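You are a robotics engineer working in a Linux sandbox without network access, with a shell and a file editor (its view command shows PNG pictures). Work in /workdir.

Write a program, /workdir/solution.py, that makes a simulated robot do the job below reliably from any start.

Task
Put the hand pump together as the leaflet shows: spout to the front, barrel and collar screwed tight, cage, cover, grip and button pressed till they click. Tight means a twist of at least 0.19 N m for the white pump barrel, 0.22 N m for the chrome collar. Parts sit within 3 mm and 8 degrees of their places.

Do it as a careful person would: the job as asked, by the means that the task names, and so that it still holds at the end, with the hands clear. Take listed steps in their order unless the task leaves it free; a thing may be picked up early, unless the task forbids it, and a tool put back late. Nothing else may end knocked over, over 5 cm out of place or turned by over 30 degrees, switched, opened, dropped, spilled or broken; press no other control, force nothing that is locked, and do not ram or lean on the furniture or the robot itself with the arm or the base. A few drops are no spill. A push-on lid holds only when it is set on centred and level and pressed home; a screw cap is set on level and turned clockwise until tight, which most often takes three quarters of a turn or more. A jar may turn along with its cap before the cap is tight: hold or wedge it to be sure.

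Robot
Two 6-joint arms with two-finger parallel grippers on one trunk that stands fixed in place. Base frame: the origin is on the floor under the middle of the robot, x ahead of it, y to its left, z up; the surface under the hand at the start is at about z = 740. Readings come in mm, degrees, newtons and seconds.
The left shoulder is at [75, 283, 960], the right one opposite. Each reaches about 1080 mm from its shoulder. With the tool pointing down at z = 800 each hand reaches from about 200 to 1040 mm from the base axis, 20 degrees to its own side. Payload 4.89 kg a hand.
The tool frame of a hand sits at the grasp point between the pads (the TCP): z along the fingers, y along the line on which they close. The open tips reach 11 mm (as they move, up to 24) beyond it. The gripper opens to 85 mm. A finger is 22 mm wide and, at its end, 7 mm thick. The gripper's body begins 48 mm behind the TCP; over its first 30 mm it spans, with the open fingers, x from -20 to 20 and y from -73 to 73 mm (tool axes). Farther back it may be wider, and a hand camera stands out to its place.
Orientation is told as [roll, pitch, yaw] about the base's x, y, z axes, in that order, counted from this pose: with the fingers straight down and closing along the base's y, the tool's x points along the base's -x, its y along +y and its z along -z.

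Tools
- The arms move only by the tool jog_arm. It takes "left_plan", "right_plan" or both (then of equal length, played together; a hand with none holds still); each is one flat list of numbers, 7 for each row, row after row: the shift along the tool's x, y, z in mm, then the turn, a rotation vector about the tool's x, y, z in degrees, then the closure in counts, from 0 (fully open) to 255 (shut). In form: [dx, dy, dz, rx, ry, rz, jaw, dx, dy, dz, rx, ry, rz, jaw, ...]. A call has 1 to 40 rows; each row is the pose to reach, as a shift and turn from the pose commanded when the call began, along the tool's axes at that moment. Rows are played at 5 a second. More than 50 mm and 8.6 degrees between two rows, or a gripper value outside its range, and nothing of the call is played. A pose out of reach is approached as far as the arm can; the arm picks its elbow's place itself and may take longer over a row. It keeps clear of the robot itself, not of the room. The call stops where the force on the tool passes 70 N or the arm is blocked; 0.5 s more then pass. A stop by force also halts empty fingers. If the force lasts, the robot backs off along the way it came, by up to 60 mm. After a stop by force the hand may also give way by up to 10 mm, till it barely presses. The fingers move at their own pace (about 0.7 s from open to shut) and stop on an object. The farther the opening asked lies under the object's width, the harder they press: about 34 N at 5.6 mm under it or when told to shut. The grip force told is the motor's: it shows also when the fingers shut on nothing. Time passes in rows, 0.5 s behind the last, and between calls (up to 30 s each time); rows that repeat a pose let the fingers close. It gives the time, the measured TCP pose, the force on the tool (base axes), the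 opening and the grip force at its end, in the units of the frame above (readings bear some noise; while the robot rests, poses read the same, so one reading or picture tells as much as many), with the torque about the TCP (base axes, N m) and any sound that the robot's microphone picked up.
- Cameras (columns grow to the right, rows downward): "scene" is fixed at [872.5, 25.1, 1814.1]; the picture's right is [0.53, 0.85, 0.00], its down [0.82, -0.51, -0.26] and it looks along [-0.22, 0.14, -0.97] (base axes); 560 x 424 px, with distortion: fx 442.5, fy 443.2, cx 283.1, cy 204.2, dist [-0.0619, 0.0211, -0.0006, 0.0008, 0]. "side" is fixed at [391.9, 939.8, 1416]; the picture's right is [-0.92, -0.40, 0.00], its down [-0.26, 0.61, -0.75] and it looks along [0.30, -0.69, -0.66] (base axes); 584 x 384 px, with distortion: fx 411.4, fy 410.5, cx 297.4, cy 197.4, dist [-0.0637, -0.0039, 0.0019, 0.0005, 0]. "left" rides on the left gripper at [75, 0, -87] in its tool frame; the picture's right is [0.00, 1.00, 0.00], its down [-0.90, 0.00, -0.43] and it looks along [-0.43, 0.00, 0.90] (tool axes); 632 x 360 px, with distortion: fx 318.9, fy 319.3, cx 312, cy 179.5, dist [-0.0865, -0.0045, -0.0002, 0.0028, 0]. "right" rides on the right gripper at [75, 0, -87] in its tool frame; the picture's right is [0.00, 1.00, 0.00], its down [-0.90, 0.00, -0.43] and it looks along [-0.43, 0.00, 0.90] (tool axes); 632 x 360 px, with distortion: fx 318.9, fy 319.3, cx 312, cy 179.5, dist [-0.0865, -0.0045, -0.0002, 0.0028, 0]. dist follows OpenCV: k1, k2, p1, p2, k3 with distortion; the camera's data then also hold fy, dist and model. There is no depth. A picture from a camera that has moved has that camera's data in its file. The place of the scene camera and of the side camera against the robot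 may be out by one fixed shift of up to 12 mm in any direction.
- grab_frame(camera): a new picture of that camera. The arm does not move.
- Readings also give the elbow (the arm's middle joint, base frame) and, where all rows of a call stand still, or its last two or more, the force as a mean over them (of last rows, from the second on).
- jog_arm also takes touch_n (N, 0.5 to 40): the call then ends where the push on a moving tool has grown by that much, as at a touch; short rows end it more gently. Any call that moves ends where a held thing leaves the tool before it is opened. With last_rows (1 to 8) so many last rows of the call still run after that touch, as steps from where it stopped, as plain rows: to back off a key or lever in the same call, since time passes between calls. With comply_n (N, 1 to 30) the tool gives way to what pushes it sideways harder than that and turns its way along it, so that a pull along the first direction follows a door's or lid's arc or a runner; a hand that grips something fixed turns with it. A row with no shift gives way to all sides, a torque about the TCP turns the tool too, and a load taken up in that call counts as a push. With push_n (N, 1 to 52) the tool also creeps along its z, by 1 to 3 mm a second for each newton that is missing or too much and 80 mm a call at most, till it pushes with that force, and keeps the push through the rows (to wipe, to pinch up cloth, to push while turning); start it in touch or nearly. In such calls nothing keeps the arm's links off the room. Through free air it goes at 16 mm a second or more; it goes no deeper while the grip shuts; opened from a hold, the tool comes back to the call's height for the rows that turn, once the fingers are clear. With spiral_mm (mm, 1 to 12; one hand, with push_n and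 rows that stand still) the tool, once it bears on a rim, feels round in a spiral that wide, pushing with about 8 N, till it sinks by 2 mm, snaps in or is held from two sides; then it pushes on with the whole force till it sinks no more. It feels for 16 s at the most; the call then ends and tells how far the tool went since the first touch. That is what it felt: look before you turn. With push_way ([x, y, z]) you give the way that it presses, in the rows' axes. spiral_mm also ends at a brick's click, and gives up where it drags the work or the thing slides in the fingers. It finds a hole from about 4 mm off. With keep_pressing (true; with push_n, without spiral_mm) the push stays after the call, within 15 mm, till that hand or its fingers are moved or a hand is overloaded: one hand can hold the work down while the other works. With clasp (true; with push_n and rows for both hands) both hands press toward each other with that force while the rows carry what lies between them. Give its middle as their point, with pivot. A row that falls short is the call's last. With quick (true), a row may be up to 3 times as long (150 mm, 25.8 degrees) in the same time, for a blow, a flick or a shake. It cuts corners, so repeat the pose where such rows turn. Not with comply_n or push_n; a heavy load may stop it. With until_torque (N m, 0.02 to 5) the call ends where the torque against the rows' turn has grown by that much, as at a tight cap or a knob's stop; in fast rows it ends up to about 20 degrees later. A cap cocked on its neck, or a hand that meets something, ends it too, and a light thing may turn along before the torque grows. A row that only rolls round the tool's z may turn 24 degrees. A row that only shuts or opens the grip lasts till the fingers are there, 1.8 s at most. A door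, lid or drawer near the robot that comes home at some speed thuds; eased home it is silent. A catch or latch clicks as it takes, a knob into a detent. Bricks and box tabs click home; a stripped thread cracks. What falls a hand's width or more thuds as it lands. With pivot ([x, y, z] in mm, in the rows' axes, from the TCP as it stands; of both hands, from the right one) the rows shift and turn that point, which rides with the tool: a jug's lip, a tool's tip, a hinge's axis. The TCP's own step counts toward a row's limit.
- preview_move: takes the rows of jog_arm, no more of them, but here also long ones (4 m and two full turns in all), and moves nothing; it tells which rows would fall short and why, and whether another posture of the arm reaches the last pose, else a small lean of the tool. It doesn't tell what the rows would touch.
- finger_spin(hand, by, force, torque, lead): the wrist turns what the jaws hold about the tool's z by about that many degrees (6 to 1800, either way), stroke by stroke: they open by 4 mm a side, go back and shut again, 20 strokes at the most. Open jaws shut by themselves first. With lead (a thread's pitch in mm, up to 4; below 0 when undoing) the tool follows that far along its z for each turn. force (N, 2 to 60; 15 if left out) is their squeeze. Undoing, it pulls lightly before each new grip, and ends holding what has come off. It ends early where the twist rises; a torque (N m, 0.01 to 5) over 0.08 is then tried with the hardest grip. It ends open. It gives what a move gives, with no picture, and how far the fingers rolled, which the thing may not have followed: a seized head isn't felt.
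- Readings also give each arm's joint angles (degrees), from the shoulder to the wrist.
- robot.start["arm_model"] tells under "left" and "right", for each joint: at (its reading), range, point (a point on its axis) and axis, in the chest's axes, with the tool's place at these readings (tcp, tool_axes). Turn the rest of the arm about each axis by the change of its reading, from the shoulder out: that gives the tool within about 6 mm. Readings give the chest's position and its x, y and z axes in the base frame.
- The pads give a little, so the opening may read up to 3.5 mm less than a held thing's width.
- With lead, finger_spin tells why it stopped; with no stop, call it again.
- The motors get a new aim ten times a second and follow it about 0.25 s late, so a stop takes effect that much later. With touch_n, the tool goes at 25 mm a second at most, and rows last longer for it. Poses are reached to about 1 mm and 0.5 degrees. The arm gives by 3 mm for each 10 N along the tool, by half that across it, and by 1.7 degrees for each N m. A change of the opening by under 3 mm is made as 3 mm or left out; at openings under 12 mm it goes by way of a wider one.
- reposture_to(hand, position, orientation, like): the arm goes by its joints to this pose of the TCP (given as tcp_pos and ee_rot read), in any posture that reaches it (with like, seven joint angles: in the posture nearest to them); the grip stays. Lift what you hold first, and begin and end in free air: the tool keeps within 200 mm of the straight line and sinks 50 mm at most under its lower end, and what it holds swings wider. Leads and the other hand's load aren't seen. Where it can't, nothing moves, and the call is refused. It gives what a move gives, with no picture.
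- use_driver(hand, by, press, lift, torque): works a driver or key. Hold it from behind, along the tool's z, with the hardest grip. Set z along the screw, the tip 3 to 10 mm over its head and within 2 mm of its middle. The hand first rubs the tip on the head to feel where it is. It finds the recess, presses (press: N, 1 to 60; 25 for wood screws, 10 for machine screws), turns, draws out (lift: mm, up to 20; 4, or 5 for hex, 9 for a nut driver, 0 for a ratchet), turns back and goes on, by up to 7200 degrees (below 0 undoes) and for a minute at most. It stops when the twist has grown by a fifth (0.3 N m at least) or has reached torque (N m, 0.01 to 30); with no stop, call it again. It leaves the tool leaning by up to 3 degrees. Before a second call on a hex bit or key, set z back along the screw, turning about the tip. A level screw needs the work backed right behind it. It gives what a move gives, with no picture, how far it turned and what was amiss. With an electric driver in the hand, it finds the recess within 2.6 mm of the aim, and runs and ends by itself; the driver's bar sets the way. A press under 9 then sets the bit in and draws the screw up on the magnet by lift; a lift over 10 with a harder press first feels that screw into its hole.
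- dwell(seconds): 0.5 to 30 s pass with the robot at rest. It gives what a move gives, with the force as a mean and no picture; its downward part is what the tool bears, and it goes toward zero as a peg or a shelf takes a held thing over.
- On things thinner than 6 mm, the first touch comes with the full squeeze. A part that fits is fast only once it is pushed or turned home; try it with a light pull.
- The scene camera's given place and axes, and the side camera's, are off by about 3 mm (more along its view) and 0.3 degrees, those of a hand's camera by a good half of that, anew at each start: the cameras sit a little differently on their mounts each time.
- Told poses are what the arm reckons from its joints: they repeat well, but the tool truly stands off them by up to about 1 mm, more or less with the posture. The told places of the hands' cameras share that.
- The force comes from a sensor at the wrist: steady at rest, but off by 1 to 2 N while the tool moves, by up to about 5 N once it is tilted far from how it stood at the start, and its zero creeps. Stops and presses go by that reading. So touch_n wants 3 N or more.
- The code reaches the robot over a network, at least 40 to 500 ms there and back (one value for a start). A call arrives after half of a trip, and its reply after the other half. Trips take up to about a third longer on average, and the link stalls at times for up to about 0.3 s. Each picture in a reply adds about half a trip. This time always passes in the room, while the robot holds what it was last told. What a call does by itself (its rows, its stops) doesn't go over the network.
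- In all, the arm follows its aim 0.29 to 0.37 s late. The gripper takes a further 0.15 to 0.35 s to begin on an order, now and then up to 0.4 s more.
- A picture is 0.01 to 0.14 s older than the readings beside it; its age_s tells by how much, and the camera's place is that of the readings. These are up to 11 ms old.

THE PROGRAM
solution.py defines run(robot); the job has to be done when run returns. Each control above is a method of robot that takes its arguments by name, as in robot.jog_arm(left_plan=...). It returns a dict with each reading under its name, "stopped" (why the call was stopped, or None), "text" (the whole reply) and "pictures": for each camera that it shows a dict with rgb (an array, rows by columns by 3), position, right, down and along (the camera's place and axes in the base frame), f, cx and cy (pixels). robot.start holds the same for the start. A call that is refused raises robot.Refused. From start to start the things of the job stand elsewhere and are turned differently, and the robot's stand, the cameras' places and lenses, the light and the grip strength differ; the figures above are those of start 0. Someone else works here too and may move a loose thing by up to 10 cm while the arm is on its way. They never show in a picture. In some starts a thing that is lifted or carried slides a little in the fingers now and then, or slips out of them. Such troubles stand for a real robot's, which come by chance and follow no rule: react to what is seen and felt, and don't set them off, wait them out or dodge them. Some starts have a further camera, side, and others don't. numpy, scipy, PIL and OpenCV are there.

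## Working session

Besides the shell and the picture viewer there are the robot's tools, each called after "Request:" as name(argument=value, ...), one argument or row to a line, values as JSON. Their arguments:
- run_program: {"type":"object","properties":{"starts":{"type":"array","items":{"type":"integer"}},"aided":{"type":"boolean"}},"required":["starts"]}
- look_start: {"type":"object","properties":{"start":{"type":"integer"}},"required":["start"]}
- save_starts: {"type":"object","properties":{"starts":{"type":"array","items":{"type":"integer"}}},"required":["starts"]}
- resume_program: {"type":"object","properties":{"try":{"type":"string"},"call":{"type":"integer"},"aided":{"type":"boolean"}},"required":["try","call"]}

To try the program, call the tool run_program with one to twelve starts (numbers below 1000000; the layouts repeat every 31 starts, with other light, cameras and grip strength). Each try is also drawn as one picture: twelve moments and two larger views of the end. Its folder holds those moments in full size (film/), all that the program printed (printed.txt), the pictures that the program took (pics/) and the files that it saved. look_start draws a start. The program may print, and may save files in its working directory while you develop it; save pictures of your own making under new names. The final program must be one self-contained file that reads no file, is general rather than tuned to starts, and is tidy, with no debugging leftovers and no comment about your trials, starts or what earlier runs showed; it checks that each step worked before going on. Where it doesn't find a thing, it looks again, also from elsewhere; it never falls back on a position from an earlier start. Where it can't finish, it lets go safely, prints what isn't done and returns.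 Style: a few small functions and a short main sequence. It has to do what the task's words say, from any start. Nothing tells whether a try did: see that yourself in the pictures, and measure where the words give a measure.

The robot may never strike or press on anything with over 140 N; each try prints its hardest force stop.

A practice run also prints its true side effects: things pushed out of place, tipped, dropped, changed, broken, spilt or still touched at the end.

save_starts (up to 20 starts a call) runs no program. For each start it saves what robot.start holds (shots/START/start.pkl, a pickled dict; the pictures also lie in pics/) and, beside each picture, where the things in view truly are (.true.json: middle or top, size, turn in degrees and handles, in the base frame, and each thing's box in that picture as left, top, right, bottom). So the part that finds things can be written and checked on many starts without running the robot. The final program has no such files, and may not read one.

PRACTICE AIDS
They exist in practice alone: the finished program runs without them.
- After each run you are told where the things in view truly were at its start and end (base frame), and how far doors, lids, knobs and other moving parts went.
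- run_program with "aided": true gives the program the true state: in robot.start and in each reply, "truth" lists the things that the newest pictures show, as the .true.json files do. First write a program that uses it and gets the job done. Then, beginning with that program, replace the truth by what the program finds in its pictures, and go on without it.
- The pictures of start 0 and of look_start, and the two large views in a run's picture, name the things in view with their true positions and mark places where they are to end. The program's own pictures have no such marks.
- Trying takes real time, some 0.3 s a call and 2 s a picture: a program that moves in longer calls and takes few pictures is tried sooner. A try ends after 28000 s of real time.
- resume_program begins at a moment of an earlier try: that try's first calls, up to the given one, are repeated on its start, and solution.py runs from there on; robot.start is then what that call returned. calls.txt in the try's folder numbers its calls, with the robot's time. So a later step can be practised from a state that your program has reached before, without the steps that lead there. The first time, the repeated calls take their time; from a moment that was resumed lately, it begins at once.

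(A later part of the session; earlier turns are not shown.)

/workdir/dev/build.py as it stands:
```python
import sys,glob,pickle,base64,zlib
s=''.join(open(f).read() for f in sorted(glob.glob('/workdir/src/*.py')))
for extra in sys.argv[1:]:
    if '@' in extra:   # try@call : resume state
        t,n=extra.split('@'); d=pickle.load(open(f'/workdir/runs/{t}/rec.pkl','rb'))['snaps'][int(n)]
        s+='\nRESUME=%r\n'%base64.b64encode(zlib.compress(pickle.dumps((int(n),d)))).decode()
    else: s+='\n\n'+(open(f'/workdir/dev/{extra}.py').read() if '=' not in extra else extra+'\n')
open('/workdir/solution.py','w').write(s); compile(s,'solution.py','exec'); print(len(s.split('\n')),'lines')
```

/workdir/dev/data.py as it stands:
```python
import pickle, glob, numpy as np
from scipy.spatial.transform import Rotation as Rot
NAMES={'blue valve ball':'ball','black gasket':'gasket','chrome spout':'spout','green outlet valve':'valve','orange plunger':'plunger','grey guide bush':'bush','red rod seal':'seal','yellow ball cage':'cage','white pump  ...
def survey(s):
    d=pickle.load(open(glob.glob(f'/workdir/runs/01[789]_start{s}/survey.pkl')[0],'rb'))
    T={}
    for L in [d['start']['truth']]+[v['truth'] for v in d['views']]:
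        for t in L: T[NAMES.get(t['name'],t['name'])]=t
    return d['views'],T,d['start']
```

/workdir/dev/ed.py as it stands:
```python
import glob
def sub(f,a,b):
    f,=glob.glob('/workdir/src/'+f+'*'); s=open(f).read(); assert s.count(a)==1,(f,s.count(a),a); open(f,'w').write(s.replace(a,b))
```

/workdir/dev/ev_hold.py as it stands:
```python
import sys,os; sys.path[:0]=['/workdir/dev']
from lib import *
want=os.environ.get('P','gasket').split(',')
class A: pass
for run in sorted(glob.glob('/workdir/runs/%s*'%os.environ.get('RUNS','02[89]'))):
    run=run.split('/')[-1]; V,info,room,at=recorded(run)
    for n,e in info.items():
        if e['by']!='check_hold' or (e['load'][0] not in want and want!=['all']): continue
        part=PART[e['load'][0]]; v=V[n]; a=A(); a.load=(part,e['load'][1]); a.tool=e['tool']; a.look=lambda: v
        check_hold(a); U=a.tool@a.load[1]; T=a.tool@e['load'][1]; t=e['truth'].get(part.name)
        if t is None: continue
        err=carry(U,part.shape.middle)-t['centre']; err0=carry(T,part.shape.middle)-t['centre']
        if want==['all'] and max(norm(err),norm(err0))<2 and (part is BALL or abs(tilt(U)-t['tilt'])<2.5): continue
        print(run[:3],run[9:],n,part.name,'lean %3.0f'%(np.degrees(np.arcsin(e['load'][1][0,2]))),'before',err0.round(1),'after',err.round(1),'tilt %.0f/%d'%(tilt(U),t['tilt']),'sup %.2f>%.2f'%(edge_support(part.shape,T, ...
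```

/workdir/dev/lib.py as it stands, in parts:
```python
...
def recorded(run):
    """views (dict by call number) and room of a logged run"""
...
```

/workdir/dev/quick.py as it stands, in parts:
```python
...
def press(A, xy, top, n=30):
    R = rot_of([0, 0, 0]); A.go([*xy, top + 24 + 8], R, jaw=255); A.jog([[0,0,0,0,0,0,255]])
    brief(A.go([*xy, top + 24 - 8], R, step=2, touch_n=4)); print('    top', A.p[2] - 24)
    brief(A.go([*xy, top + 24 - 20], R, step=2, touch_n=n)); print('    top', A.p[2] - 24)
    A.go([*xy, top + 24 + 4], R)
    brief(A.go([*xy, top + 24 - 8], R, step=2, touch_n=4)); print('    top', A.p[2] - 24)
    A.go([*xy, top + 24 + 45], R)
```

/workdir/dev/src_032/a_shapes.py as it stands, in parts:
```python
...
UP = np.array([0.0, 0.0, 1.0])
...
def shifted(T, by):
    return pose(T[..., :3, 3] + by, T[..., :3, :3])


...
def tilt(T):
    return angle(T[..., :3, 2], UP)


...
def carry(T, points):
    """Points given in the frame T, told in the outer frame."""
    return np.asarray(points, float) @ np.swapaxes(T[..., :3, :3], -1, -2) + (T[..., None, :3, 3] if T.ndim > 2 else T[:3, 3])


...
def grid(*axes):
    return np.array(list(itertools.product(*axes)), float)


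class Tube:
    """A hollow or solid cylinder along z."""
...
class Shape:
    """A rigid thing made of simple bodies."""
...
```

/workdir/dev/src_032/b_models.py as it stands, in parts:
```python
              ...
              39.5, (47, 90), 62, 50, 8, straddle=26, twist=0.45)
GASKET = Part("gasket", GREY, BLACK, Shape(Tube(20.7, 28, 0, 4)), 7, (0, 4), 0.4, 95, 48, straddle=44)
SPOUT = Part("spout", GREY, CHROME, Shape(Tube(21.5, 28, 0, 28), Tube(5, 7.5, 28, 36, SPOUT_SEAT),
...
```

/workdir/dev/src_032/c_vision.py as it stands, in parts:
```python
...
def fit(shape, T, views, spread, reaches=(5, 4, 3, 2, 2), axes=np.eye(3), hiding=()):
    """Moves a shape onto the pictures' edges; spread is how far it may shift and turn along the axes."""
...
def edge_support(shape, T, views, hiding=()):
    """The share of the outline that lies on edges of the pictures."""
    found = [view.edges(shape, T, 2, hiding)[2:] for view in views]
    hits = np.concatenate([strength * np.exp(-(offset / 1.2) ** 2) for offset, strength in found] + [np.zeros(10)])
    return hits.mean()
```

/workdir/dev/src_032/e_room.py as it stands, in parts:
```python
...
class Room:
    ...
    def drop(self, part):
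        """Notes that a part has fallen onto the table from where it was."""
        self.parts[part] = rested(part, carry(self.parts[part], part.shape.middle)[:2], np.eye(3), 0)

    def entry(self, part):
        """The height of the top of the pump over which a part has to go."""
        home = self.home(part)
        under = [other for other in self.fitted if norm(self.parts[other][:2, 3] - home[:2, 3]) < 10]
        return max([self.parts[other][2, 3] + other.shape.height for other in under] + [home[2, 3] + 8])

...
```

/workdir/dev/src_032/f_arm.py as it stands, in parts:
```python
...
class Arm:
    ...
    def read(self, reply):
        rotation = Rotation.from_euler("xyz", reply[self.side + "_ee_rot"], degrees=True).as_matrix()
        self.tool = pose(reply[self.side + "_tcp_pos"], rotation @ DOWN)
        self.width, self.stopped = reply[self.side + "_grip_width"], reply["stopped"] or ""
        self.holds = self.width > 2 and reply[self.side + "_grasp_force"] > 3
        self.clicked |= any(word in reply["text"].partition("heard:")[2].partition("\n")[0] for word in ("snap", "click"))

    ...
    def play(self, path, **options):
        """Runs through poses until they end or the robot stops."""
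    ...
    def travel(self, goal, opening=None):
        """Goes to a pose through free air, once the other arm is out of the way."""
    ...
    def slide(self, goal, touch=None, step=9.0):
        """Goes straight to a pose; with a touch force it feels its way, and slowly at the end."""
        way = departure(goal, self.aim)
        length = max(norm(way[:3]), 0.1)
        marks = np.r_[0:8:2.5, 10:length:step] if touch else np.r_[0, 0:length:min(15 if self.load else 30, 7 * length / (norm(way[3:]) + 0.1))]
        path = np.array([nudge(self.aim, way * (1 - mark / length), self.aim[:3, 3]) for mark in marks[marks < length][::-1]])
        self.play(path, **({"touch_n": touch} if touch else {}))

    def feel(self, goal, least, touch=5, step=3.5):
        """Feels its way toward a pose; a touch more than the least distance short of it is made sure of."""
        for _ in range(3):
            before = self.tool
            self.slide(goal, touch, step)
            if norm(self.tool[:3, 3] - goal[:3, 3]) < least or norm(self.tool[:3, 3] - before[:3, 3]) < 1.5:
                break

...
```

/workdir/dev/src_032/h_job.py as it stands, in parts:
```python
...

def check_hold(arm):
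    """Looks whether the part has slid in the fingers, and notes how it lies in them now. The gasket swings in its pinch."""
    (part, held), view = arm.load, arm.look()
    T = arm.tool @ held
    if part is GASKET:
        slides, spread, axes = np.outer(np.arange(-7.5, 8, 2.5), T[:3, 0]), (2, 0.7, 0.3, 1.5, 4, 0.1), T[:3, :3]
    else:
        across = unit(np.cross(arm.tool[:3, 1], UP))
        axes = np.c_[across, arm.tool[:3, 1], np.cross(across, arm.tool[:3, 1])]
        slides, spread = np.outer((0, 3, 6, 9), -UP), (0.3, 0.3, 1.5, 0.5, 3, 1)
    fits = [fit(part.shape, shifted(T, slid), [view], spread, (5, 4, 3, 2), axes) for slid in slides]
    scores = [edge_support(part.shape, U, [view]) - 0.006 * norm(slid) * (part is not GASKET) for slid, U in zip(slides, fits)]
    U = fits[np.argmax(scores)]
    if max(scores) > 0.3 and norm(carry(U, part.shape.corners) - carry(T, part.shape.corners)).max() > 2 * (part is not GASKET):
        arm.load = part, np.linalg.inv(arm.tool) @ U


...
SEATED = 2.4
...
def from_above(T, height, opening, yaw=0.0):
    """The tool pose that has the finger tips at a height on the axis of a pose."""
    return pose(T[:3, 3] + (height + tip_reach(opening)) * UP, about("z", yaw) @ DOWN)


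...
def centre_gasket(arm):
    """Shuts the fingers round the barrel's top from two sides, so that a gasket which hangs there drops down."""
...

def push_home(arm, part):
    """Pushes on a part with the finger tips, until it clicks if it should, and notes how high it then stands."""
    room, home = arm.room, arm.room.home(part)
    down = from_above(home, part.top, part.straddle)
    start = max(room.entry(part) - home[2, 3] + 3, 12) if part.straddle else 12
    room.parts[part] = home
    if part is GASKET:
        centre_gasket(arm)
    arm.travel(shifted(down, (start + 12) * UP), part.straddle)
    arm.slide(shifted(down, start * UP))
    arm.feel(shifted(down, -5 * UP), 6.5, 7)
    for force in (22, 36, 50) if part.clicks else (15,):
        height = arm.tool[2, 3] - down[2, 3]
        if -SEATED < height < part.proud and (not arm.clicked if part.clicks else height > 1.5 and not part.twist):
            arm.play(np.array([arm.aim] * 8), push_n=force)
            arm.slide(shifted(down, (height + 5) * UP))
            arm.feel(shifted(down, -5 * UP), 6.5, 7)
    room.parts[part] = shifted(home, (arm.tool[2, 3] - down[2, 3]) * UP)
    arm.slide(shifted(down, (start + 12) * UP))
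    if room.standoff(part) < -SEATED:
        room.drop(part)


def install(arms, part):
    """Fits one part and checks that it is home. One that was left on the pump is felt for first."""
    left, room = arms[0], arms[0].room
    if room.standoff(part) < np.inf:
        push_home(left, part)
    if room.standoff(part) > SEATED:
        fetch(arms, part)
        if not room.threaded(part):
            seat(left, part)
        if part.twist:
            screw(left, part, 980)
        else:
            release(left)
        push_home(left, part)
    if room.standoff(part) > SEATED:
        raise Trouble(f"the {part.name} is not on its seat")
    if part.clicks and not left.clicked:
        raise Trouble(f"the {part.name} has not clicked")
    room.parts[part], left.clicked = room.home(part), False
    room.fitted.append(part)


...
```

```bash
cd /workdir; cat dev/lib.py; for r in '02[89]' '03[123]'; do P=gasket RUNS=$r python3 dev/ev_hold.py 2>&1 | tail -40; done
```

```text
import sys,glob,pickle,time; sys.path[:0]=['/workdir/dev']
exec(''.join(open(f).read() for f in sorted(glob.glob('/workdir/src/[a-y]_*.py'))))
from PIL import Image
from viz import sheet
from data import survey as load_survey
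np.set_printoptions(precision=2,suppress=True,linewidth=170)
def crop(view,rgb,target,half,px,items,hiding=()):
    uv=view.project(np.array([target],float))[0]; h=half/view.scale(np.array(target,float)); k=px/(2*h)
    M=np.array([[k,0,px/2-k*uv[0]],[0,k,px/2-k*uv[1]]]); im=cv2.warpAffine(rgb,M,(px,px),flags=cv2.INTER_CUBIC)
    for shape,T,col in items:
        P,_=shape.outline(into(T,view.frame[:3,3]),half/22)
        for u,v in view.project(carry(T,P))@M[:,:2].T+M[:,2]:
            if abs(u)<3000 and abs(v)<3000: cv2.circle(im,(int(u*16),int(v*16)),14,col,-1,cv2.LINE_AA,4)
    return im
def told_tool(c): return pose(c['position'],np.c_[c['right'],c['down'],c['along']])@np.linalg.inv(CAMERA)
def survey_views(s):
    V,T,st=load_survey(s); cams={'left':Camera(),'right':Camera()}
    views=[]
    for c in V:
        v=View(c,cams[c['side']],pose(c['p'],c['R']),c['w']); v.rgb=c['rgb']; v.side=c['side']; views.append(v)
    for side in cams: cams[side].balance([v for v in views if v.side==side])
    return views,T
def yaw_of(T): return np.degrees(np.arctan2(T[1,0],T[0,0]))
def room_views(s):
    views,T=survey_views(s); r=pickle.load(open(f'/workdir/dev/rooms/room{s}.pkl','rb'))
    for v in views: v.camera.mount=r['mounts'][v.side]; v.seen[v.cover(LEAFLET,r['leaf'],4)]=UNSEEN; v.seen[v.cover(BASE,r['base'],2)]=UNSEEN
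    allowed=np.all(abs(into(r['table'],level(AREA,TABLE))[...,:2])<r['half']+2,-1)
    for o,h in r['others']: allowed&=AREA[...,1]<o[1,3]-h[1]-3
    ground=lambda xy: TABLE+8*(BOARD.distance(into(r['board'],level(xy,TABLE+4)))<0)
    return views,T,allowed,ground,r
PART={p.name:p for p in PARTS}
def recorded(run):
    """views (dict by call number) and room of a logged run"""
    d=pickle.load(open(f'/workdir/runs/{run}/rec.pkl','rb')); room=Room(); cams={'left':Camera(),'right':Camera()}; views={}
    if d['snaps']:
        s=d['snaps'][min(d['snaps'])]
        room.base,room.leaflet,room.table,room.tops=s['base'],s['leaflet'],s['table'],s['tops']
        room.fixtures=[(Shape(*[Tube(*b) if isinstance(b,tuple) else Hull(b) for b in bs]),U) for bs,U in s['fixtures']]
        room.parts={PART[k]:U for k,U in s['parts'].items()}
        for c,e in zip(cams.values(),s['arms']): c.mount,c.tint=e['mount'],e['tint']
    class Lazy(dict):
        def __missing__(self,n):
            e=info[n]; pic=dict(e['pic']); pic['rgb']=cv2.imdecode(pic['rgb'],1)
            v=View(pic,cams[e['side']],e['tool'],e['width']); v.rgb=pic['rgb']; v.info=e
            at(n); self[n]=room.hide(v); return v
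    info={e['n']:e for e in d['views']}
    def at(n):
        room.parts={PART[k]:U for k,U in info[n]['parts'].items()}
        ks=[k for k in d['snaps'] if k<n]; room.fitted=[PART[k] for k in d['snaps'][max(ks)]['fitted']] if ks else []
    return Lazy(),info,room,at
028 0 155 gasket lean  20 before [ 0.1 -1.6 -4. ] after [ 0.5 -1.8 -3.8] tilt 3/11 sup 0.49>0.65
028 0 174 gasket lean -20 before [ 3.3 -1.6 -0.5] after [ 0.1 -1.3 -0.8] tilt 7/7 sup 0.22>0.52
028 1 162 gasket lean -20 before [ 3.6  0.3 -0.7] after [ 0.9  0.3 -1. ] tilt 6/7 sup 0.26>0.50
028 2 159 gasket lean -20 before [ 3.2  1.  -0.9] after [ 0.8  0.1 -1. ] tilt 2/2 sup 0.21>0.58
028 2 179 gasket lean -20 before [-0.3  0.2 -0.2] after [ 0.6  0.2 -0.5] tilt 6/6 sup 0.42>0.54
028 3 136 gasket lean -20 before [ 1.7  0.  -0.4] after [-0.6 -0.  -0.7] tilt 7/7 sup 0.29>0.57
028 7 155 gasket lean -20 before [ 3.1 -1.2 -0. ] after [-0.8 -0.4 -0.2] tilt 7/6 sup 0.22>0.42
029 10 196 gasket lean -20 before [6.2 0.2 0.4] after [ 0.9  0.4 -0.1] tilt 7/7 sup 0.20>0.46
029 11 212 gasket lean -20 before [ 0.1  0.  -2. ] after [ 2.2  0.3 -1.6] tilt 2/4 sup 0.30>0.50
029 11 232 gasket lean -20 before [ 4.  -0.2 -0.1] after [ 0.1  0.2 -0.4] tilt 6/6 sup 0.23>0.58
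029 12 158 gasket lean -20 before [ 1.3 -0.7 -2.9] after [ 1.1 -0.6 -2.9] tilt 5/11 sup 0.20>0.35
029 12 178 gasket lean -20 before [ 5.3 -0.1 -0.5] after [ 0.9  0.2 -0.8] tilt 6/7 sup 0.24>0.56
029 13 164 gasket lean -20 before [ 0.  -0.4 -0.3] after [ 1.2  0.2 -0.4] tilt 1/0 sup 0.41>0.52
029 13 184 gasket lean -20 before [ 4.7 -0.7 -0. ] after [ 0.7 -0.3 -0.3] tilt 7/7 sup 0.22>0.50
029 14 159 gasket lean -20 before [ 6.5 -0.9  1.6] after [ 0.6 -0.8  1.6] tilt 7/12 sup 0.17>0.35
029 15 63 gasket lean  20 before [ 0.8 -0.7 -0.1] after [ 0.5 -0.5 -0.2] tilt 1/0 sup 0.68>0.78
029 17 155 gasket lean  20 before [-3.8 -1.2 -0.2] after [-0.6 -1.  -0.3] tilt 6/6 sup 0.27>0.77
029 18 154 gasket lean -20 before [-0.8  0.1 -2.7] after [ 2.1 -0.9 -2.4] tilt 3/3 sup 0.25>0.51
029 18 173 gasket lean -20 before [-1.2 -0.  -0.2] after [-0.4  0.4 -0.4] tilt 6/6 sup 0.38>0.48
029 19 63 gasket lean  20 before [-3.4 -1.5  0.4] after [ 0.5 -0.3  0.2] tilt 4/2 sup 0.19>0.69
029 19 182 gasket lean -20 before [ 2.7  0.2 -0.2] after [ 0.2  0.2 -0.5] tilt 7/7 sup 0.27>0.52
029 8 155 gasket lean -20 before [ 4.2 -0.5 -0.4] after [-0.5 -0.2 -0.7] tilt 6/6 sup 0.22>0.54
029 9 160 gasket lean -20 before [ 1.9  0.3 -0.2] after [ 1.6  0.2 -0.5] tilt 1/0 sup 0.36>0.47
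029 9 180 gasket lean -20 before [-0.2 -0.  -0.3] after [ 0.1 -0.  -0.6] tilt 5/5 sup 0.49>0.50
032 11 204 gasket lean -20 before [ 2.5  1.2 -0.9] after [ 0.8  0.3 -0.7] tilt 1/2 sup 0.37>0.57
032 11 224 gasket lean -20 before [ 3.2 -0.7 -0.1] after [ 0.6 -0.3 -0.3] tilt 6/6 sup 0.25>0.55
032 15 63 gasket lean  20 before [-0.8 -1.2 -0.4] after [ 0.8 -0.6 -0.6] tilt 1/0 sup 0.29>0.77
032 15 202 gasket lean -20 before [ 0.9 -1.   0.1] after [ 1.8 -1.  -0.1] tilt 6/6 sup 0.44>0.54
032 16 180 gasket lean -20 before [ 3.8 -1.4 -0.5] after [ 1.  -1.1 -0.8] tilt 6/6 sup 0.25>0.53
032 4 199 gasket lean -20 before [ 0.8 -0.6 -0. ] after [ 0.3  0.1 -0.3] tilt 8/8 sup 0.32>0.44
032 5 178 gasket lean  20 before [ 0.2 -0.2 -0.6] after [ 0.3  0.2 -0.8] tilt 7/6 sup 0.57>0.64
032 6 199 gasket lean  20 before [-4.   0.7  1.8] after [0.3 1.1 1.6] tilt 7/14 sup 0.12>0.62
032 6 219 gasket lean -20 before [ 4.5 -0.1 -0.6] after [ 0.5  0.4 -0.9] tilt 6/6 sup 0.21>0.56
033 18 160 gasket lean -20 before [-0.7  0.1 -1.5] after [ 0.5 -0.2 -1.6] tilt 2/2 sup 0.23>0.53
033 18 179 gasket lean -20 before [ 4.8 -0.2  0. ] after [-0.4 -0.1 -0.4] tilt 7/8 sup 0.23>0.41
033 20 188 gasket lean  20 before [-0.3  0.5 -0.3] after [-0.2  0.7 -0.5] tilt 7/6 sup 0.66>0.71
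033 21 177 gasket lean -20 before [ 3.  -1.1  0.1] after [ 1.6 -0.9 -0.2] tilt 6/6 sup 0.19>0.42
033 22 63 gasket lean  20 before [-5.3  1.2  1.2] after [0.5 0.2 1. ] tilt 4/5 sup 0.21>0.73
033 22 219 gasket lean -20 before [ 4.4 -0.3 -0.6] after [-0.  -0.1 -0.8] tilt 6/6 sup 0.28>0.57
033 23 143 gasket lean -20 before [ 0.2 -0.2  2.4] after [-2.2  0.6  2.2] tilt 7/10 sup 0.26>0.34
033 24 224 gasket lean -20 before [-0.4 -0.4  0.2] after [-0.  0. -0.] tilt 6/6 sup 0.42>0.54
033 25 214 gasket lean -20 before [-0.1  0.2  0.4] after [0.2 0.6 0.3] tilt 7/5 sup 0.24>0.44
033 26 177 gasket lean -30 before [ 0.6 -0.7 -2.3] after [ 4.2 -1.  -2.1] tilt 2/2 sup 0.17>0.58
033 26 196 gasket lean -20 before [ 3.9 -1.3 -0.1] after [ 1.1 -0.9 -0.4] tilt 7/6 sup 0.17>0.49
```

```bash
cd /workdir; cat > dev/ev_gasket.py <<'E'
import sys,os; sys.path[:0]=['/workdir/dev']
from lib import *
cache='/workdir/dev/gasket_cases.pkl'
cases=[]
for run in sorted(glob.glob('/workdir/runs/02[89]*')+glob.glob('/workdir/runs/03[23]*')):
    run=run.split('/')[-1]
    try: V,info,room,at=recorded(run)
    except Exception as e: continue
    for n,e in info.items():
        if e['by']=='check_hold' and e['load'][0]=='gasket' and e['truth'].get('gasket'):
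            v=V[n]; cases.append((run,n,v,e['tool']@e['load'][1],e['truth']['gasket']))
part=GASKET
def old(v,T,spread=(2,0.7,0.3,1.5,4,0.1),zs=(0,),reaches=(5,4,3,2)):
    slides=[T[:3,0]*x+z*UP for x in np.arange(-7.5,8,2.5) for z in zs]
    fits=[fit(part.shape,shifted(T,s),[v],spread,reaches,T[:3,:3]) for s in slides]
    sc=[edge_support(part.shape,U,[v]) for U in fits]
    return fits[np.argmax(sc)],max(sc)
opts={'old':{}, 'z1':dict(spread=(2,0.7,1,3,4,0.1)), 'z2':dict(spread=(2,0.7,2,4,4,0.1)), 'z2s':dict(spread=(2,0.7,1,4,4,0.1),zs=(-2,0,2)), 'z2s3':dict(spread=(2,0.7,1,4,4,0.1),zs=(-2,0,2),reaches=(4,3,2,2,2))}
res={k:[] for k in opts}
for run,n,v,T,t in cases:
    line=f'{run[:3]} {run[9:]:>2} {n:3}'
    for k,o in opts.items():
        U,s=old(v,T,**o); err=carry(U,part.shape.middle)-t['centre']; e2=np.r_[err@T[:3,0],err@T[:3,1],err[2],tilt(U)-t['tilt']]
        res[k].append(e2); line+=' | %4.1f %4.1f %4.1f %3.0f %.2f'%(*e2,s)
    print(line)
for k,r in res.items():
    r=np.array(r); print(k,'mean',r.mean(0),'std',r.std(0),'max',abs(r-r.mean(0)).max(0))
E
time python3 dev/ev_gasket.py
```

```text
028  0 155 |  0.6 -1.8 -3.8  -8 0.65 |  0.5 -1.6 -2.0  -3 0.81 |  0.5 -1.5 -1.5  -2 0.85 |  0.5 -1.5 -1.5  -1 0.86 |  0.5 -1.5 -1.5  -2 0.85
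028  0 174 |  0.1 -1.4 -0.8  -0 0.52 |  0.9 -1.7 -1.6  -0 0.55 |  1.1 -1.8 -1.8  -0 0.55 |  0.9 -1.7 -1.6  -0 0.56 |  1.6 -1.9 -2.2  -0 0.56
028  1 162 |  0.9  0.2 -1.0  -1 0.50 |  0.5  0.1 -2.1  -1 0.52 |  0.7  0.1 -2.3  -1 0.53 |  2.2 -0.3 -2.2  -1 0.56 |  2.1 -0.3 -2.1  -0 0.57
028  2 159 |  0.7 -0.3 -1.0  -0 0.58 |  0.8 -0.3 -1.1  -0 0.58 |  0.8 -0.3 -1.1  -0 0.58 |  0.8 -0.3 -1.0  -0 0.58 |  0.7 -0.2 -1.0  -0 0.59
028  2 179 |  0.6  0.2 -0.5   0 0.54 |  1.1 -0.0 -1.0  -0 0.57 |  1.2 -0.1 -1.1  -0 0.57 |  1.1 -0.0 -1.0  -0 0.57 |  0.8 -0.0 -1.5  -0 0.57
028  3 136 | -0.6 -0.1 -0.7  -0 0.57 |  0.1 -0.4 -1.3  -1 0.58 |  0.2 -0.4 -1.4  -1 0.59 |  0.7 -0.5 -1.8  -1 0.58 | -0.0 -0.3 -1.2  -1 0.59
028  7 155 | -0.8 -0.4 -0.2   1 0.42 |  1.3 -1.0 -1.5  -1 0.46 |  1.5 -1.1 -1.8  -0 0.49 |  1.3 -1.1 -1.9   0 0.54 |  1.4 -1.1 -1.9   0 0.54
029 10 196 |  0.9  0.4 -0.1  -0 0.46 |  1.7  0.1 -1.0  -0 0.54 |  2.0  0.0 -1.3  -1 0.54 |  2.3 -0.1 -1.6  -0 0.55 |  2.2 -0.1 -1.6  -0 0.56
029 11 212 |  2.1 -0.8 -1.6  -2 0.50 |  1.0 -0.5 -0.7  -1 0.55 |  0.7 -0.4 -0.5  -1 0.55 |  0.3 -0.3 -0.1  -1 0.56 |  0.3 -0.1  0.2   0 0.57
029 11 232 |  0.1  0.2 -0.4   0 0.58 |  0.8 -0.0 -1.1  -0 0.61 |  0.9 -0.1 -1.2  -0 0.61 |  0.8 -0.0 -1.1  -0 0.61 |  0.7  0.0 -1.0  -0 0.61
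029 12 158 |  1.2 -0.2 -2.9  -6 0.35 |  1.2 -0.2 -2.8  -6 0.35 |  1.2 -0.2 -2.8  -6 0.35 |  1.2 -0.2 -2.8  -6 0.35 |  1.8 -0.3 -1.1  -8 0.35
029 12 178 |  0.9  0.1 -0.8  -1 0.56 |  1.3 -0.1 -1.2  -1 0.58 |  1.4 -0.1 -1.3  -1 0.58 |  1.3 -0.1 -1.2  -1 0.58 |  1.3 -0.0 -1.2  -1 0.58
029 13 164 |  1.2 -0.4 -0.4   1 0.52 |  1.4 -0.4 -0.6   1 0.52 |  1.4 -0.4 -0.7   1 0.52 |  1.8 -0.5 -1.1   1 0.53 |  1.3 -0.4 -0.5   1 0.54
029 13 184 |  0.7 -0.3 -0.3  -0 0.50 |  1.3 -0.6 -0.9  -0 0.53 |  1.5 -0.6 -1.1  -0 0.54 |  2.1 -0.9 -1.6  -0 0.53 |  1.2 -0.6 -0.9  -0 0.53
029 14 159 |  0.6 -0.7  1.6  -5 0.35 |  0.5 -0.7  0.5  -6 0.38 |  0.7 -0.7  0.2  -6 0.38 |  0.9 -0.7 -0.8  -3 0.48 |  1.0 -0.7 -0.7  -3 0.48
029 15  63 |  0.4 -0.5 -0.2   1 0.78 |  0.4 -0.6 -0.9   1 0.80 |  0.5 -0.7 -1.3   2 0.81 |  0.4 -0.6 -1.0   2 0.80 |  0.5 -0.6 -0.9   2 0.80
029 17 155 | -0.6 -1.0 -0.3   0 0.77 | -0.5 -1.1 -1.0  -1 0.79 | -0.5 -1.1 -1.3  -1 0.79 | -0.5 -1.1 -1.0  -1 0.79 | -0.5 -1.1 -0.9  -1 0.79
029 18 154 |  2.2 -0.5 -2.4   0 0.51 |  1.6 -0.4 -1.9   1 0.55 |  1.5 -0.4 -1.9   1 0.55 |  1.2 -0.4 -1.5   1 0.55 |  1.2 -0.5 -2.1  -0 0.51
029 18 173 | -0.4  0.4 -0.4  -0 0.48 |  0.7 -0.1 -1.5  -0 0.52 |  1.0 -0.2 -1.7  -0 0.52 |  1.4 -0.4 -2.0  -0 0.53 |  1.4 -0.4 -2.1   0 0.53
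029 19  63 |  0.3 -0.4  0.2   2 0.69 |  0.5 -0.6 -1.2   1 0.75 |  0.6 -0.7 -2.0   1 0.76 |  0.6 -0.7 -2.1   1 0.76 |  0.6 -0.7 -2.0   1 0.76
029 19 182 |  0.2  0.1 -0.5  -0 0.52 |  1.1 -0.3 -1.3  -0 0.55 |  1.2 -0.3 -1.4  -0 0.55 |  1.9 -0.5 -1.9  -0 0.55 |  1.7 -0.5 -1.8  -0 0.56
029  8 155 | -0.5 -0.3 -0.7   0 0.54 |  0.3 -0.6 -1.5   0 0.55 |  0.4 -0.6 -1.6   0 0.55 |  0.3 -0.6 -1.5   0 0.56 |  0.2 -0.6 -1.4   0 0.56
029  9 160 |  1.5 -0.5 -0.5   1 0.47 |  2.4 -0.9 -1.3   1 0.51 |  2.5 -0.9 -1.4   1 0.51 |  1.6 -0.5 -1.2   1 0.53 |  1.6 -0.5 -1.1   1 0.54
029  9 180 |  0.1 -0.1 -0.6   0 0.50 |  1.1 -0.5 -1.4   0 0.53 |  1.3 -0.6 -1.6   0 0.53 |  1.1 -0.5 -1.5   0 0.53 |  0.7 -0.3 -1.3  -0 0.54
032 11 204 |  0.8 -0.1 -0.7  -1 0.57 |  0.6 -0.0 -0.5  -1 0.57 |  0.5  0.0 -0.4  -1 0.57 |  0.5 -0.0 -0.5  -1 0.57 |  0.5  0.0 -0.5  -1 0.58
032 11 224 |  0.6 -0.3 -0.3   0 0.55 |  1.1 -0.5 -0.9  -0 0.57 |  1.2 -0.6 -1.0  -0 0.57 |  1.1 -0.6 -1.4  -0 0.60 |  1.1 -0.6 -1.4  -0 0.60
032 15  63 |  0.5 -0.9 -0.6   1 0.77 |  0.6 -1.0 -1.6   2 0.81 |  0.7 -1.0 -1.9   2 0.82 |  0.7 -1.1 -2.2   3 0.82 |  0.7 -1.1 -2.1   3 0.82
032 15 202 |  1.8 -1.0 -0.1  -0 0.54 |  2.3 -1.1 -0.7  -0 0.55 |  2.3 -1.2 -1.1  -0 0.56 |  2.1 -1.1 -0.9  -0 0.55 |  2.0 -1.1 -0.9  -0 0.56
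032 16 180 |  1.0 -1.1 -0.8   0 0.53 |  1.7 -1.4 -1.4  -0 0.55 |  1.8 -1.4 -1.6  -0 0.56 |  1.7 -1.4 -2.1  -0 0.57 |  1.7 -1.4 -2.1  -0 0.57
032  4 199 |  0.3  0.1 -0.3  -0 0.44 |  1.8 -0.6 -1.7   0 0.51 |  2.1 -0.7 -2.0   0 0.52 |  1.3 -0.3 -1.7  -0 0.57 |  1.1 -0.3 -1.5  -0 0.57
032  5 178 |  0.3  0.1 -0.8   1 0.64 |  0.3 -0.1 -2.4   0 0.72 |  0.4 -0.2 -3.4  -1 0.74 |  0.4 -0.2 -3.3  -1 0.74 |  0.4 -0.2 -3.3  -1 0.74
032  6 199 |  0.1  1.1  1.6  -7 0.62 |  0.2  0.6 -0.3  -6 0.70 |  0.6  0.6 -2.6  -8 0.72 |  0.5  0.6 -1.9  -8 0.71 |  0.3  0.4 -1.0  -7 0.71
032  6 219 |  0.5  0.3 -0.9   0 0.56 |  1.3  0.0 -1.7  -0 0.58 |  1.5 -0.0 -1.9  -0 0.59 |  1.3  0.0 -1.7  -0 0.58 |  1.2  0.1 -1.7  -0 0.58
033 18 160 |  0.5 -0.0 -1.6   0 0.53 |  0.8 -0.2 -1.8   1 0.53 |  0.9 -0.2 -1.9   1 0.53 |  0.8 -0.2 -1.8   1 0.53 |  1.6 -0.4 -1.8  -0 0.54
033 18 179 | -0.4 -0.1 -0.4  -1 0.41 | -0.2 -0.2 -2.1  -1 0.45 |  0.1 -0.3 -2.4  -1 0.47 |  0.4 -0.3 -2.7  -1 0.49 |  0.2 -0.3 -2.6  -1 0.50
033 20 188 | -0.2  0.6 -0.5   1 0.71 | -0.1  0.4 -1.9  -0 0.76 | -0.1  0.3 -2.7  -1 0.76 | -0.1  0.3 -2.8  -1 0.76 | -0.1  0.4 -1.7  -1 0.77
033 21 177 |  1.6 -0.9 -0.2   0 0.42 |  2.5 -1.3 -1.2  -0 0.48 |  2.6 -1.3 -1.4  -0 0.49 |  2.9 -1.4 -1.9  -0 0.52 |  2.9 -1.4 -1.8   0 0.53
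033 22  63 |  0.4  0.3  1.0  -1 0.73 |  0.5  0.1 -0.3  -1 0.79 |  0.6 -0.0 -1.0  -2 0.80 |  0.6 -0.0 -1.2  -2 0.80 |  0.6 -0.0 -1.1  -2 0.80
033 22 219 | -0.0 -0.2 -0.8   0 0.57 |  0.3 -0.3 -1.1   0 0.57 |  0.3 -0.3 -1.1   0 0.57 |  0.3 -0.3 -1.1   0 0.58 |  0.2 -0.3 -1.1   0 0.59
033 23 143 | -2.2  0.9  2.2  -3 0.34 |  0.0  0.5  0.4  -3 0.40 |  0.7  0.3 -0.3  -3 0.43 |  0.1  0.5 -1.2  -1 0.47 |  1.5  0.1 -0.8  -2 0.45
033 24 224 | -0.0  0.0 -0.0   0 0.54 |  1.2 -0.5 -1.2   0 0.56 |  1.4 -0.6 -1.4   0 0.56 |  1.8 -0.7 -1.7   0 0.56 |  0.9 -0.4 -1.0   0 0.57
033 25 214 |  0.2  0.6  0.3   2 0.44 |  1.9 -0.2 -1.5   1 0.47 |  2.2 -0.3 -1.9   1 0.49 |  2.4 -0.3 -2.1   0 0.52 |  2.4 -0.3 -2.0   0 0.52
033 26 177 |  4.2 -1.0 -2.1  -0 0.58 |  3.8 -0.9 -1.8  -0 0.59 |  3.7 -0.9 -1.8  -0 0.59 |  3.8 -0.9 -1.8   0 0.59 |  3.8 -0.9 -1.8   0 0.60
033 26 196 |  1.1 -1.0 -0.4   1 0.49 |  1.9 -1.3 -1.4   0 0.54 |  2.1 -1.4 -1.5   0 0.54 |  2.4 -1.5 -1.9   0 0.55 |  2.4 -1.5 -1.9   0 0.55
old mean [ 0.54 -0.24 -0.54 -0.53] std [0.96 0.59 1.02 2.14] max [3.65 1.55 3.23 7.51]
z1 mean [ 1.01 -0.46 -1.26 -0.59] std [0.81 0.53 0.64 1.73] max [2.79 1.23 1.73 5.6 ]
z2 mean [ 1.14 -0.51 -1.52 -0.64] std [0.8  0.52 0.68 1.85] max [2.6  1.26 1.92 7.08]
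z2s mean [ 1.17 -0.51 -1.6  -0.55] std [0.85 0.52 0.62 1.65] max [2.61 1.19 1.7  7.05]
z2s3 mean [ 1.13 -0.5  -1.46 -0.54] std [0.84 0.51 0.62 1.75] max [2.66 1.41 1.81 7.63]
real	0m29.244s
user	0m28.250s
sys	0m0.875s
```

```bash
cd /workdir; python3 - <<'E'
s=open('dev/ev_gasket.py').read()
s=s.replace("def old(v,T,spread=(2,0.7,0.3,1.5,4,0.1),zs=(0,),reaches=(5,4,3,2)):\n","def old(v,T,spread=(2,0.7,0.3,1.5,4,0.1),zs=(0,),reaches=(5,4,3,2),r=(20.7,28,0,4)):\n    part.shape=Shape(Tube(*r))\n")
a=s.index("opts="); b=s.index("res=")
s=s[:a]+"Z=dict(spread=(2,0.7,1,4,4,0.1),zs=(-2,0,2)); Y=dict(spread=(2,0.7,1,3,4,0.1))\nopts={'a':dict(Y,r=(20.5,27.6,0,4)),'b':dict(Z,r=(20.5,27.6,0,4)),'c':dict(Z,r=(20.7,27.5,0,4)),'d':dict(Z,r=(20.3,27.7,0,4)),'e':dict(Z,r=(20.5,27.6,0.2,3.8)),'f':dict(Z,r=(20.9,27.4,0,4))}\n"+s[b:]
s=s.replace("res[k].append(e2)","res[k].append(np.r_[e2,s])").replace("    print(line)","    if abs(np.array([r[-1][0] for r in res.values()])).max()>1.8 or abs(e2[3])>2.5: print(line)")
open('dev/ev_gasket.py','w').write(s)
E
time python3 dev/ev_gasket.py
```

```text
028  0 155 |  0.0 -1.3 -1.0  -4 0.76 |  0.0 -1.2 -0.1  -2 0.84 | -0.1 -1.1  0.0  -2 0.77 |  0.1 -1.4 -0.4  -2 0.82 |  0.0 -1.2  0.0  -2 0.84 | -0.1 -1.1 -0.1  -4 0.65
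029 12 158 |  0.6 -0.1 -2.3  -6 0.33 |  1.5 -0.4 -1.1  -8 0.34 |  1.3 -0.5 -1.0  -8 0.35 |  1.6 -0.4 -1.0  -9 0.34 |  1.6 -0.4 -1.1  -8 0.35 |  1.1 -0.5 -1.0  -8 0.36
032 15  63 |  0.1 -0.7 -0.3   2 0.82 |  0.1 -0.7 -0.3   3 0.82 |  0.1 -0.6 -0.0   3 0.78 |  0.2 -0.8 -0.6   3 0.81 |  0.1 -0.7 -0.1   2 0.83 | -0.0 -0.5  0.3   3 0.75
032  6 199 | -0.1  0.9  0.2  -7 0.72 | -0.1  0.9  0.3  -7 0.73 | -0.2  0.9  0.8  -6 0.75 |  0.1  0.7 -1.3  -8 0.73 |  0.1  0.9 -0.8  -8 0.74 | -0.3  1.0  1.1  -6 0.74
033 21 177 |  1.3 -1.0 -0.6   0 0.51 |  1.7 -1.2 -1.0  -0 0.52 |  1.1 -1.0 -0.3  -0 0.53 |  2.1 -1.2 -1.2   0 0.53 |  1.2 -0.9 -0.2  -0 0.51 |  1.0 -0.9 -0.2  -0 0.59
033 26 177 |  2.2 -0.6 -1.2  -0 0.57 |  1.8 -0.5 -0.8  -0 0.58 |  2.0 -0.6 -1.1   0 0.57 |  2.0 -0.5 -0.9  -0 0.60 |  1.8 -0.5 -0.7   0 0.57 |  1.2 -0.4 -0.5   0 0.59
a mean [ 0.11 -0.23 -0.42 -0.62  0.58] std [0.66 0.51 0.59 1.7  0.11] max [2.04 1.24 1.89 6.22 0.25]
b mean [ 0.13 -0.24 -0.41 -0.66  0.59] std [0.72 0.49 0.69 1.78 0.11] max [1.67 1.26 2.28 7.77 0.25]
c mean [ 0.01 -0.19 -0.04 -0.65  0.6 ] std [0.68 0.5  0.65 1.71 0.1 ] max [1.95 1.31 1.99 7.71 0.24]
d mean [ 0.37 -0.33 -0.71 -0.59  0.59] std [0.72 0.51 0.67 1.97 0.1 ] max [1.69 1.21 2.47 7.92 0.24]
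e mean [ 0.08 -0.22 -0.22 -0.67  0.63] std [0.65 0.48 0.67 1.81 0.1 ] max [1.69 1.21 2.31 7.51 0.28]
f mean [-0.19 -0.11  0.24 -0.52  0.63] std [0.6  0.49 0.61 1.72 0.09] max [1.38 1.23 1.38 7.83 0.27]
real	0m45.619s
user	0m44.810s
sys	0m0.815s
```

```bash
cd /workdir; python3 - <<'E'
import sys; sys.path.insert(0,'dev')
from ed import sub
sub('b_','Shape(Tube(20.7, 28, 0, 4)), 7, (0, 4), 0.4, 95, 48, straddle=44)','Shape(Tube(20.8, 27.5, 0, 4)), 7, (0, 4), 0.4, 95, 48, straddle=46)')
sub('h_','''        slides, spread, axes = np.outer(np.arange(-7.5, 8, 2.5), T[:3, 0]), (2, 0.7, 0.3, 1.5, 4, 0.1), T[:3, :3]
''','''        axes = T[:3, :3]
        slides, spread = grid(np.arange(-7.5, 8, 2.5), [0], (-2, 0, 2)) @ axes.T, (2, 0.7, 1, 4, 4, 0.1)
''')
s=open('src/h_job.py').read()
a=s.index('def push_home'); b=s.index('def install')
s=s[:a]+'''def press(arm, part, yaw):
    """Pushes on a part with the finger tips, until it clicks if it should, and tells how high it then stands."""
    home = arm.room.home(part)
    down = from_above(home, part.top, part.straddle, yaw)
    start = max(arm.room.entry(part) - home[2, 3] + 3, 12) if part.straddle else 12
    arm.travel(shifted(down, (start + 12) * UP), part.straddle)
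    arm.slide(shifted(down, start * UP))
    arm.feel(shifted(down, -5 * UP), 6.5, 7)
    for force in (22, 36, 50) if part.clicks else () if part.twist or part is GASKET else (15,):
        height = arm.tool[2, 3] - down[2, 3]
        if -SEATED < height < part.proud and (not arm.clicked if part.clicks else height > 1.5):
            arm.play(np.array([arm.aim] * 8), push_n=force)
            arm.slide(shifted(down, (height + 5) * UP))
            arm.feel(shifted(down, -5 * UP), 6.5, 7)
    height = arm.tool[2, 3] - down[2, 3]
    arm.slide(shifted(down, (start + 12) * UP))
    return height


def push_home(arm, part):
    """Pushes a part down, a ring that hangs askew from several sides, and notes where it then is."""
    room, home = arm.room, arm.room.home(part)
    room.parts[part] = home
    if part is GASKET:
        centre_gasket(arm)
    for yaw in (0.0, 45.0, -45.0, 90.0) if part.thin else (0.0,):
        height = press(arm, part, yaw)
        if height < SEATED:
            break
    room.parts[part] = shifted(home, height * UP)
    if height < -SEATED:
        room.drop(part)


'''+s[b:]
open('src/h_job.py','w').write(s)
E
grep -h "slipped" -B3 runs/0{23,28,29,31,32,33}_start*/log.txt /dev/null | cut -c1-230; grep -c slipped runs/0{23,28,29,31,32,33}_start*/log.txt | tr '\n' ' '
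```

```text
[121 266s]      . jog l 3  [794.5 179.8 902.4] [ 0.1  3.1 -2.1] F [-0.9  1.  -5.5] w 40.0 47.6 stopped in row 3 (left hand): the force on the tool passed its limit at 70 N (the readings are from after the 
[121 266s] set_down left [768. 406. 740.] tilt 0
[122 269s]      . jog l 12  [787.2 236.2 938.1] [ 0.2  2.7 -2.1] F [-0.3 -0.7  0.2] w 31.6 0.0 stopped in row 4 (left hand): the held thing left the tool; the commanded pose is now the measured one
[122 269s] !! TROUBLE the barrel slipped out of the fingers ['set_down', 'travel', 'play']
--
[116 221s]      . jog l 3  [657.  183.4 859.6] [  0.1   0.  -15. ] F [ 0.1  0.3 -0.5] w 38.5 54.4 
[116 221s] seat barrel
[117 223s]      . jog l 11  [744.4 118.7 939.3] [ 0.   0.1 -5.6] F [-0.1  0.2 -0.4] w 31.5 0.0 stopped in row 6 (left hand): the held thing left the tool; the commanded pose is now the measured one heard: thud
[117 223s] !! TROUBLE the barrel slipped out of the fingers ['seat', 'travel', 'play']
--
[269 711s]      . jog l 6 {'touch_n': 4} [702.  301.4 771.9] [0.1 0.  6.1] F [ 0.8 -0.3  0.3] w 47.6 0.1 
[270 713s]      . jog l 1  [702.  301.4 772.1] [0.1 0.  6. ] F [ 0.8 -0.1  2.9] w 36.4 54.8 
[271 714s]      . jog l 4  [701.7 301.2 806.9] [ 0.1 -0.1  6. ] F [ 0.5 -0.1 -0.8] w 28.3 0.1 stopped in row 4 (left hand): the held thing left the tool; the commanded pose is now the measured one
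[271 714s] !! TROUBLE the bush slipped out of the fingers ['pick', 'slide', 'play']
--
[261 830s]      . jog l 4  [713.4 233.9 871.1] [-0.1  0.1 -9.8] F [ 0.1 -0.4  0.4] w 12.0 33.2 
[261 830s] seat plunger
[262 833s]      . jog l 18  [726.6 169.9 985.2] [ 0.2  0.2 -6.1] F [-0.5  0.   1. ] w 4.5 0.2 stopped in row 11 (left hand): the held thing left the tool; the commanded pose is now the measured one heard: thud
[262 833s] !! TROUBLE the plunger slipped out of the fingers ['seat', 'travel', 'play']
--
[319 878s]      . jog l 4  [733.1 536.3 807.1] [-0.1 -0.1 14.9] F [ 0.8  0.7 -0.2] w 36.8 39.4 
[319 878s] seat bush
[320 880s]      . jog l 30  [749.  433.8 871.3] [ 0.2  0.  10.7] F [0.3 1.5 0.4] w 26.5 0.0 stopped in row 10 (left hand): the held thing left the tool; the commanded pose is now the measured one heard: thud
[320 880s] !! TROUBLE the bush slipped out of the fingers ['seat', 'travel', 'play']
--
[448 1423s]      . jog l 4  [ 730.3 -174.4  815.4] [ -0.2   0.1 -38.9] F [ 0.3  1.  -1.3] w 23.6 37.3 
[448 1423s] seat cover
[449 1426s]      . jog l 23  [ 732.4 -123.1  855.5] [ -0.2   0.  -33. ] F [0.3 0.1 0.4] w 16.0 0.1 stopped in row 7 (left hand): the held thing left the tool; the commanded pose is now the measured one
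[449 1426s] !! TROUBLE the cover slipped out of the fingers ['seat', 'travel', 'play']
--
[217 640s]      . jog l 4  [ 839.4 -243.8  852.5] [  0.1 -37.6 -44.9] F [-0.8  0.4  1.7] w 12.0 24.5 
[217 640s] set_down left [740. 420. 740.] tilt 0
[218 644s]      . jog l 40  [ 826.7 -169.1  976.7] [  1. -37. -42.] F [-0.3  0.1  1.5] w 4.0 0.0 stopped in row 13 (left hand): the held thing left the tool; the commanded pose is now the measured one heard: thud
[218 644s] !! TROUBLE the plunger slipped out of the fingers ['set_down', 'travel', 'play']
--
[266 675s]      . jog l 4  [731.7 523.6 797.6] [ 0.  -0.1 23.8] F [-0.5  0.4  1.1] w 19.6 8.4 
[266 675s] seat seal
[267 678s]      . jog l 25  [737.4 385.  906.7] [ 0.3 -0.2 12.8] F [-1.6  1.2  0.8] w 17.0 0.1 stopped in row 14 (left hand): the held thing left the tool; the commanded pose is now the measured one heard: thud
[267 678s] !! TROUBLE the seal slipped out of the fingers ['seat', 'travel', 'play']
--
[295 813s]      . jog l 6 {'touch_n': 4} [664.7 -38.2 844.4] [  0.1   0.  -31.1] F [-0.4  0.2  1.1] w 23.1 0.1 
[296 814s]      . jog l 1  [664.6 -38.2 844.4] [  0.1   0.  -31.1] F [-0.3  0.3  1.5] w 11.9 25.2 
[297 816s]      . jog l 4  [665.5 -38.4 878.9] [  0.1   0.  -31.1] F [-0.4 -0.2  0.5] w 3.5 0.0 stopped in row 4 (left hand): the held thing left the tool; the commanded pose is now the measured one
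[297 816s] !! TROUBLE the plunger slipped out of the fingers ['pick', 'slide', 'play']
--
[476 1344s]      . jog l 4  [ 728.6 -120.8  815.9] [ -0.1   0.  -24. ] F [-0.5 -0.8  0.2] w 24.1 27.3 
[476 1344s] seat cover
[477 1347s]      . jog l 27  [732.9   4.6 818.2] [  0.   -0.1 -14.7] F [-0.4 -0.5  0. ] w 15.7 0.1 stopped in row 9 (left hand): the held thing left the tool; the commanded pose is now the measured one
[477 1347s] !! TROUBLE the cover slipped out of the fingers ['seat', 'travel', 'play']
--
[555 1533s]      . jog l 4  [787.8 -97.6 812.2] [ 11.5   7.8 -72.9] F [-0.7  0.3  0.1] w 32.5 27.5 
[555 1533s] set_down left [738. 330. 740.] tilt 0
[556 1537s]      . jog l 40  [706.6   3.8 908.6] [ 12.1   4.3 -66.1] F [-0.4 -0.4  0.9] w 24.1 0.1 stopped in row 12 (left hand): the held thing left the tool; the commanded pose is now the measured one heard: thud
[556 1537s] !! TROUBLE the button slipped out of the fingers ['set_down', 'travel', 'play']
runs/023_start0/log.txt:0 runs/023_start1/log.txt:1 runs/023_start2/log.txt:1 runs/023_start3/log.txt:0 runs/028_start0/log.txt:0 runs/028_start1/log.txt:0 runs/028_start2/log.txt:1 runs/028_start3/log.txt:0 runs/028_start7/log.txt:0 runs/028_start8/log.txt:0 runs/029_start10/log.txt:1 runs/029_start11/log.txt:1 runs/029_start12/log.txt:1 runs/029_start13/log.txt:0 runs/029_start14/log.txt:0 runs/029_start15/log.txt:0 runs/029_start16/log.txt:0 runs/029_start17/log.txt:0 runs/029_start18/log.txt:1 runs/029_start19/log.txt:0 runs/029_start8/log.txt:1 runs/029_start9/log.txt:0 runs/031_start9/log.txt:0 runs/032_start11/log.txt:0 runs/032_start15/log.txt:0 runs/032_start16/log.txt:0 runs/032_start4/log.txt:0 runs/032_start5/log.txt:0 runs/032_start6/log.txt:0 runs/033_start18/log.txt:0 runs/033_start20/log.txt:0 runs/033_start21/log.txt:0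 runs/033_start22/log.txt:0 runs/033_start23/log.txt:0 runs/033_start24/log.txt:3 runs/033_start25/log.txt:0 runs/033_start26/log.txt:0 
```

```bash
cd /workdir; python3 dev/build.py debug 033_start23@147 ONLY="'spout'"
```

```text
1773 lines
```

Request:
resume_program(
  try="033_start23",
  call=147,
  aided=true,
)

```text
start 23: the program ran to its end; ended at 578 s after 69 calls; force stops 0; side effects: none; picture: runs/036_start23/film.png
truly, at the start (base frame, mm): blue valve ball middle [604.0, 410.0, 748.0], turned 90.0 degrees; black gasket middle [935.0, -2.0, 742.0], turned 82.0 degrees; chrome spout middle [689.0, 607.0, 758.0], turned -94.0 degrees; green outlet valve middle [781.0, -44.0, 757.0], turned -126.0 degrees; orange plunger middle [856.0, 268.0, 789.0], turned 107.0 degrees; grey guide bush middle [942.0, 175.0, 748.0], turned -77.0 degrees; red rod seal middle [631.0, -84.0, 750.0], turned -95.0 degrees; yellow ball cage middle [613.0, 38.0, 759.0], turned -90.0 degrees; white pump barrel middle [717.0, 468.0, 785.0], turned -87.0 degrees; chrome valve cover middle [696.0, -65.0, 759.0], turned -133.0 degrees; chrome collar middle [748.0, 113.0, 765.0], turned -90.0 degrees; black ribbed grip middle [605.0, 489.0, 750.0], turned -75.0 degrees; grey grip button middle [731.0, 26.0, 761.0], turned 38.0 degrees; hand pump leaflet middle [889.0, 527.0, 873.0], turned -92.0 degrees; small draining board middle [718.0, 38.0, 750.0], turned -90.0 degrees
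truly, at the end (base frame, mm): black gasket middle [743.0, 279.0, 837.0], turned 115.0 degrees; chrome spout middle [709.0, 279.0, 857.0], turned -88.0 degrees; green outlet valve middle [781.0, -44.0, 757.0], turned -126.0 degrees; orange plunger middle [856.0, 268.0, 789.0], turned 107.0 degrees; grey guide bush middle [942.0, 175.0, 748.0], turned -77.0 degrees; red rod seal middle [631.0, -84.0, 750.0], turned -95.0 degrees; white pump barrel middle [744.0, 280.0, 835.0], turned -99.0 degrees; chrome valve cover middle [696.0, -65.0, 759.0], turned -133.0 degrees; chrome collar middle [748.0, 113.0, 765.0], turned -90.0 degrees; black ribbed grip middle [605.0, 489.0, 750.0], turned -75.0 degrees; grey grip button middle [731.0, 26.0, 761.0], turned 38.0 degrees; hand pump leaflet middle [889.0, 527.0, 873.0], turned -92.0 degrees; small draining board middle [718.0, 38.0, 750.0], turned -90.0 degrees
there is no way to take the gasket
```

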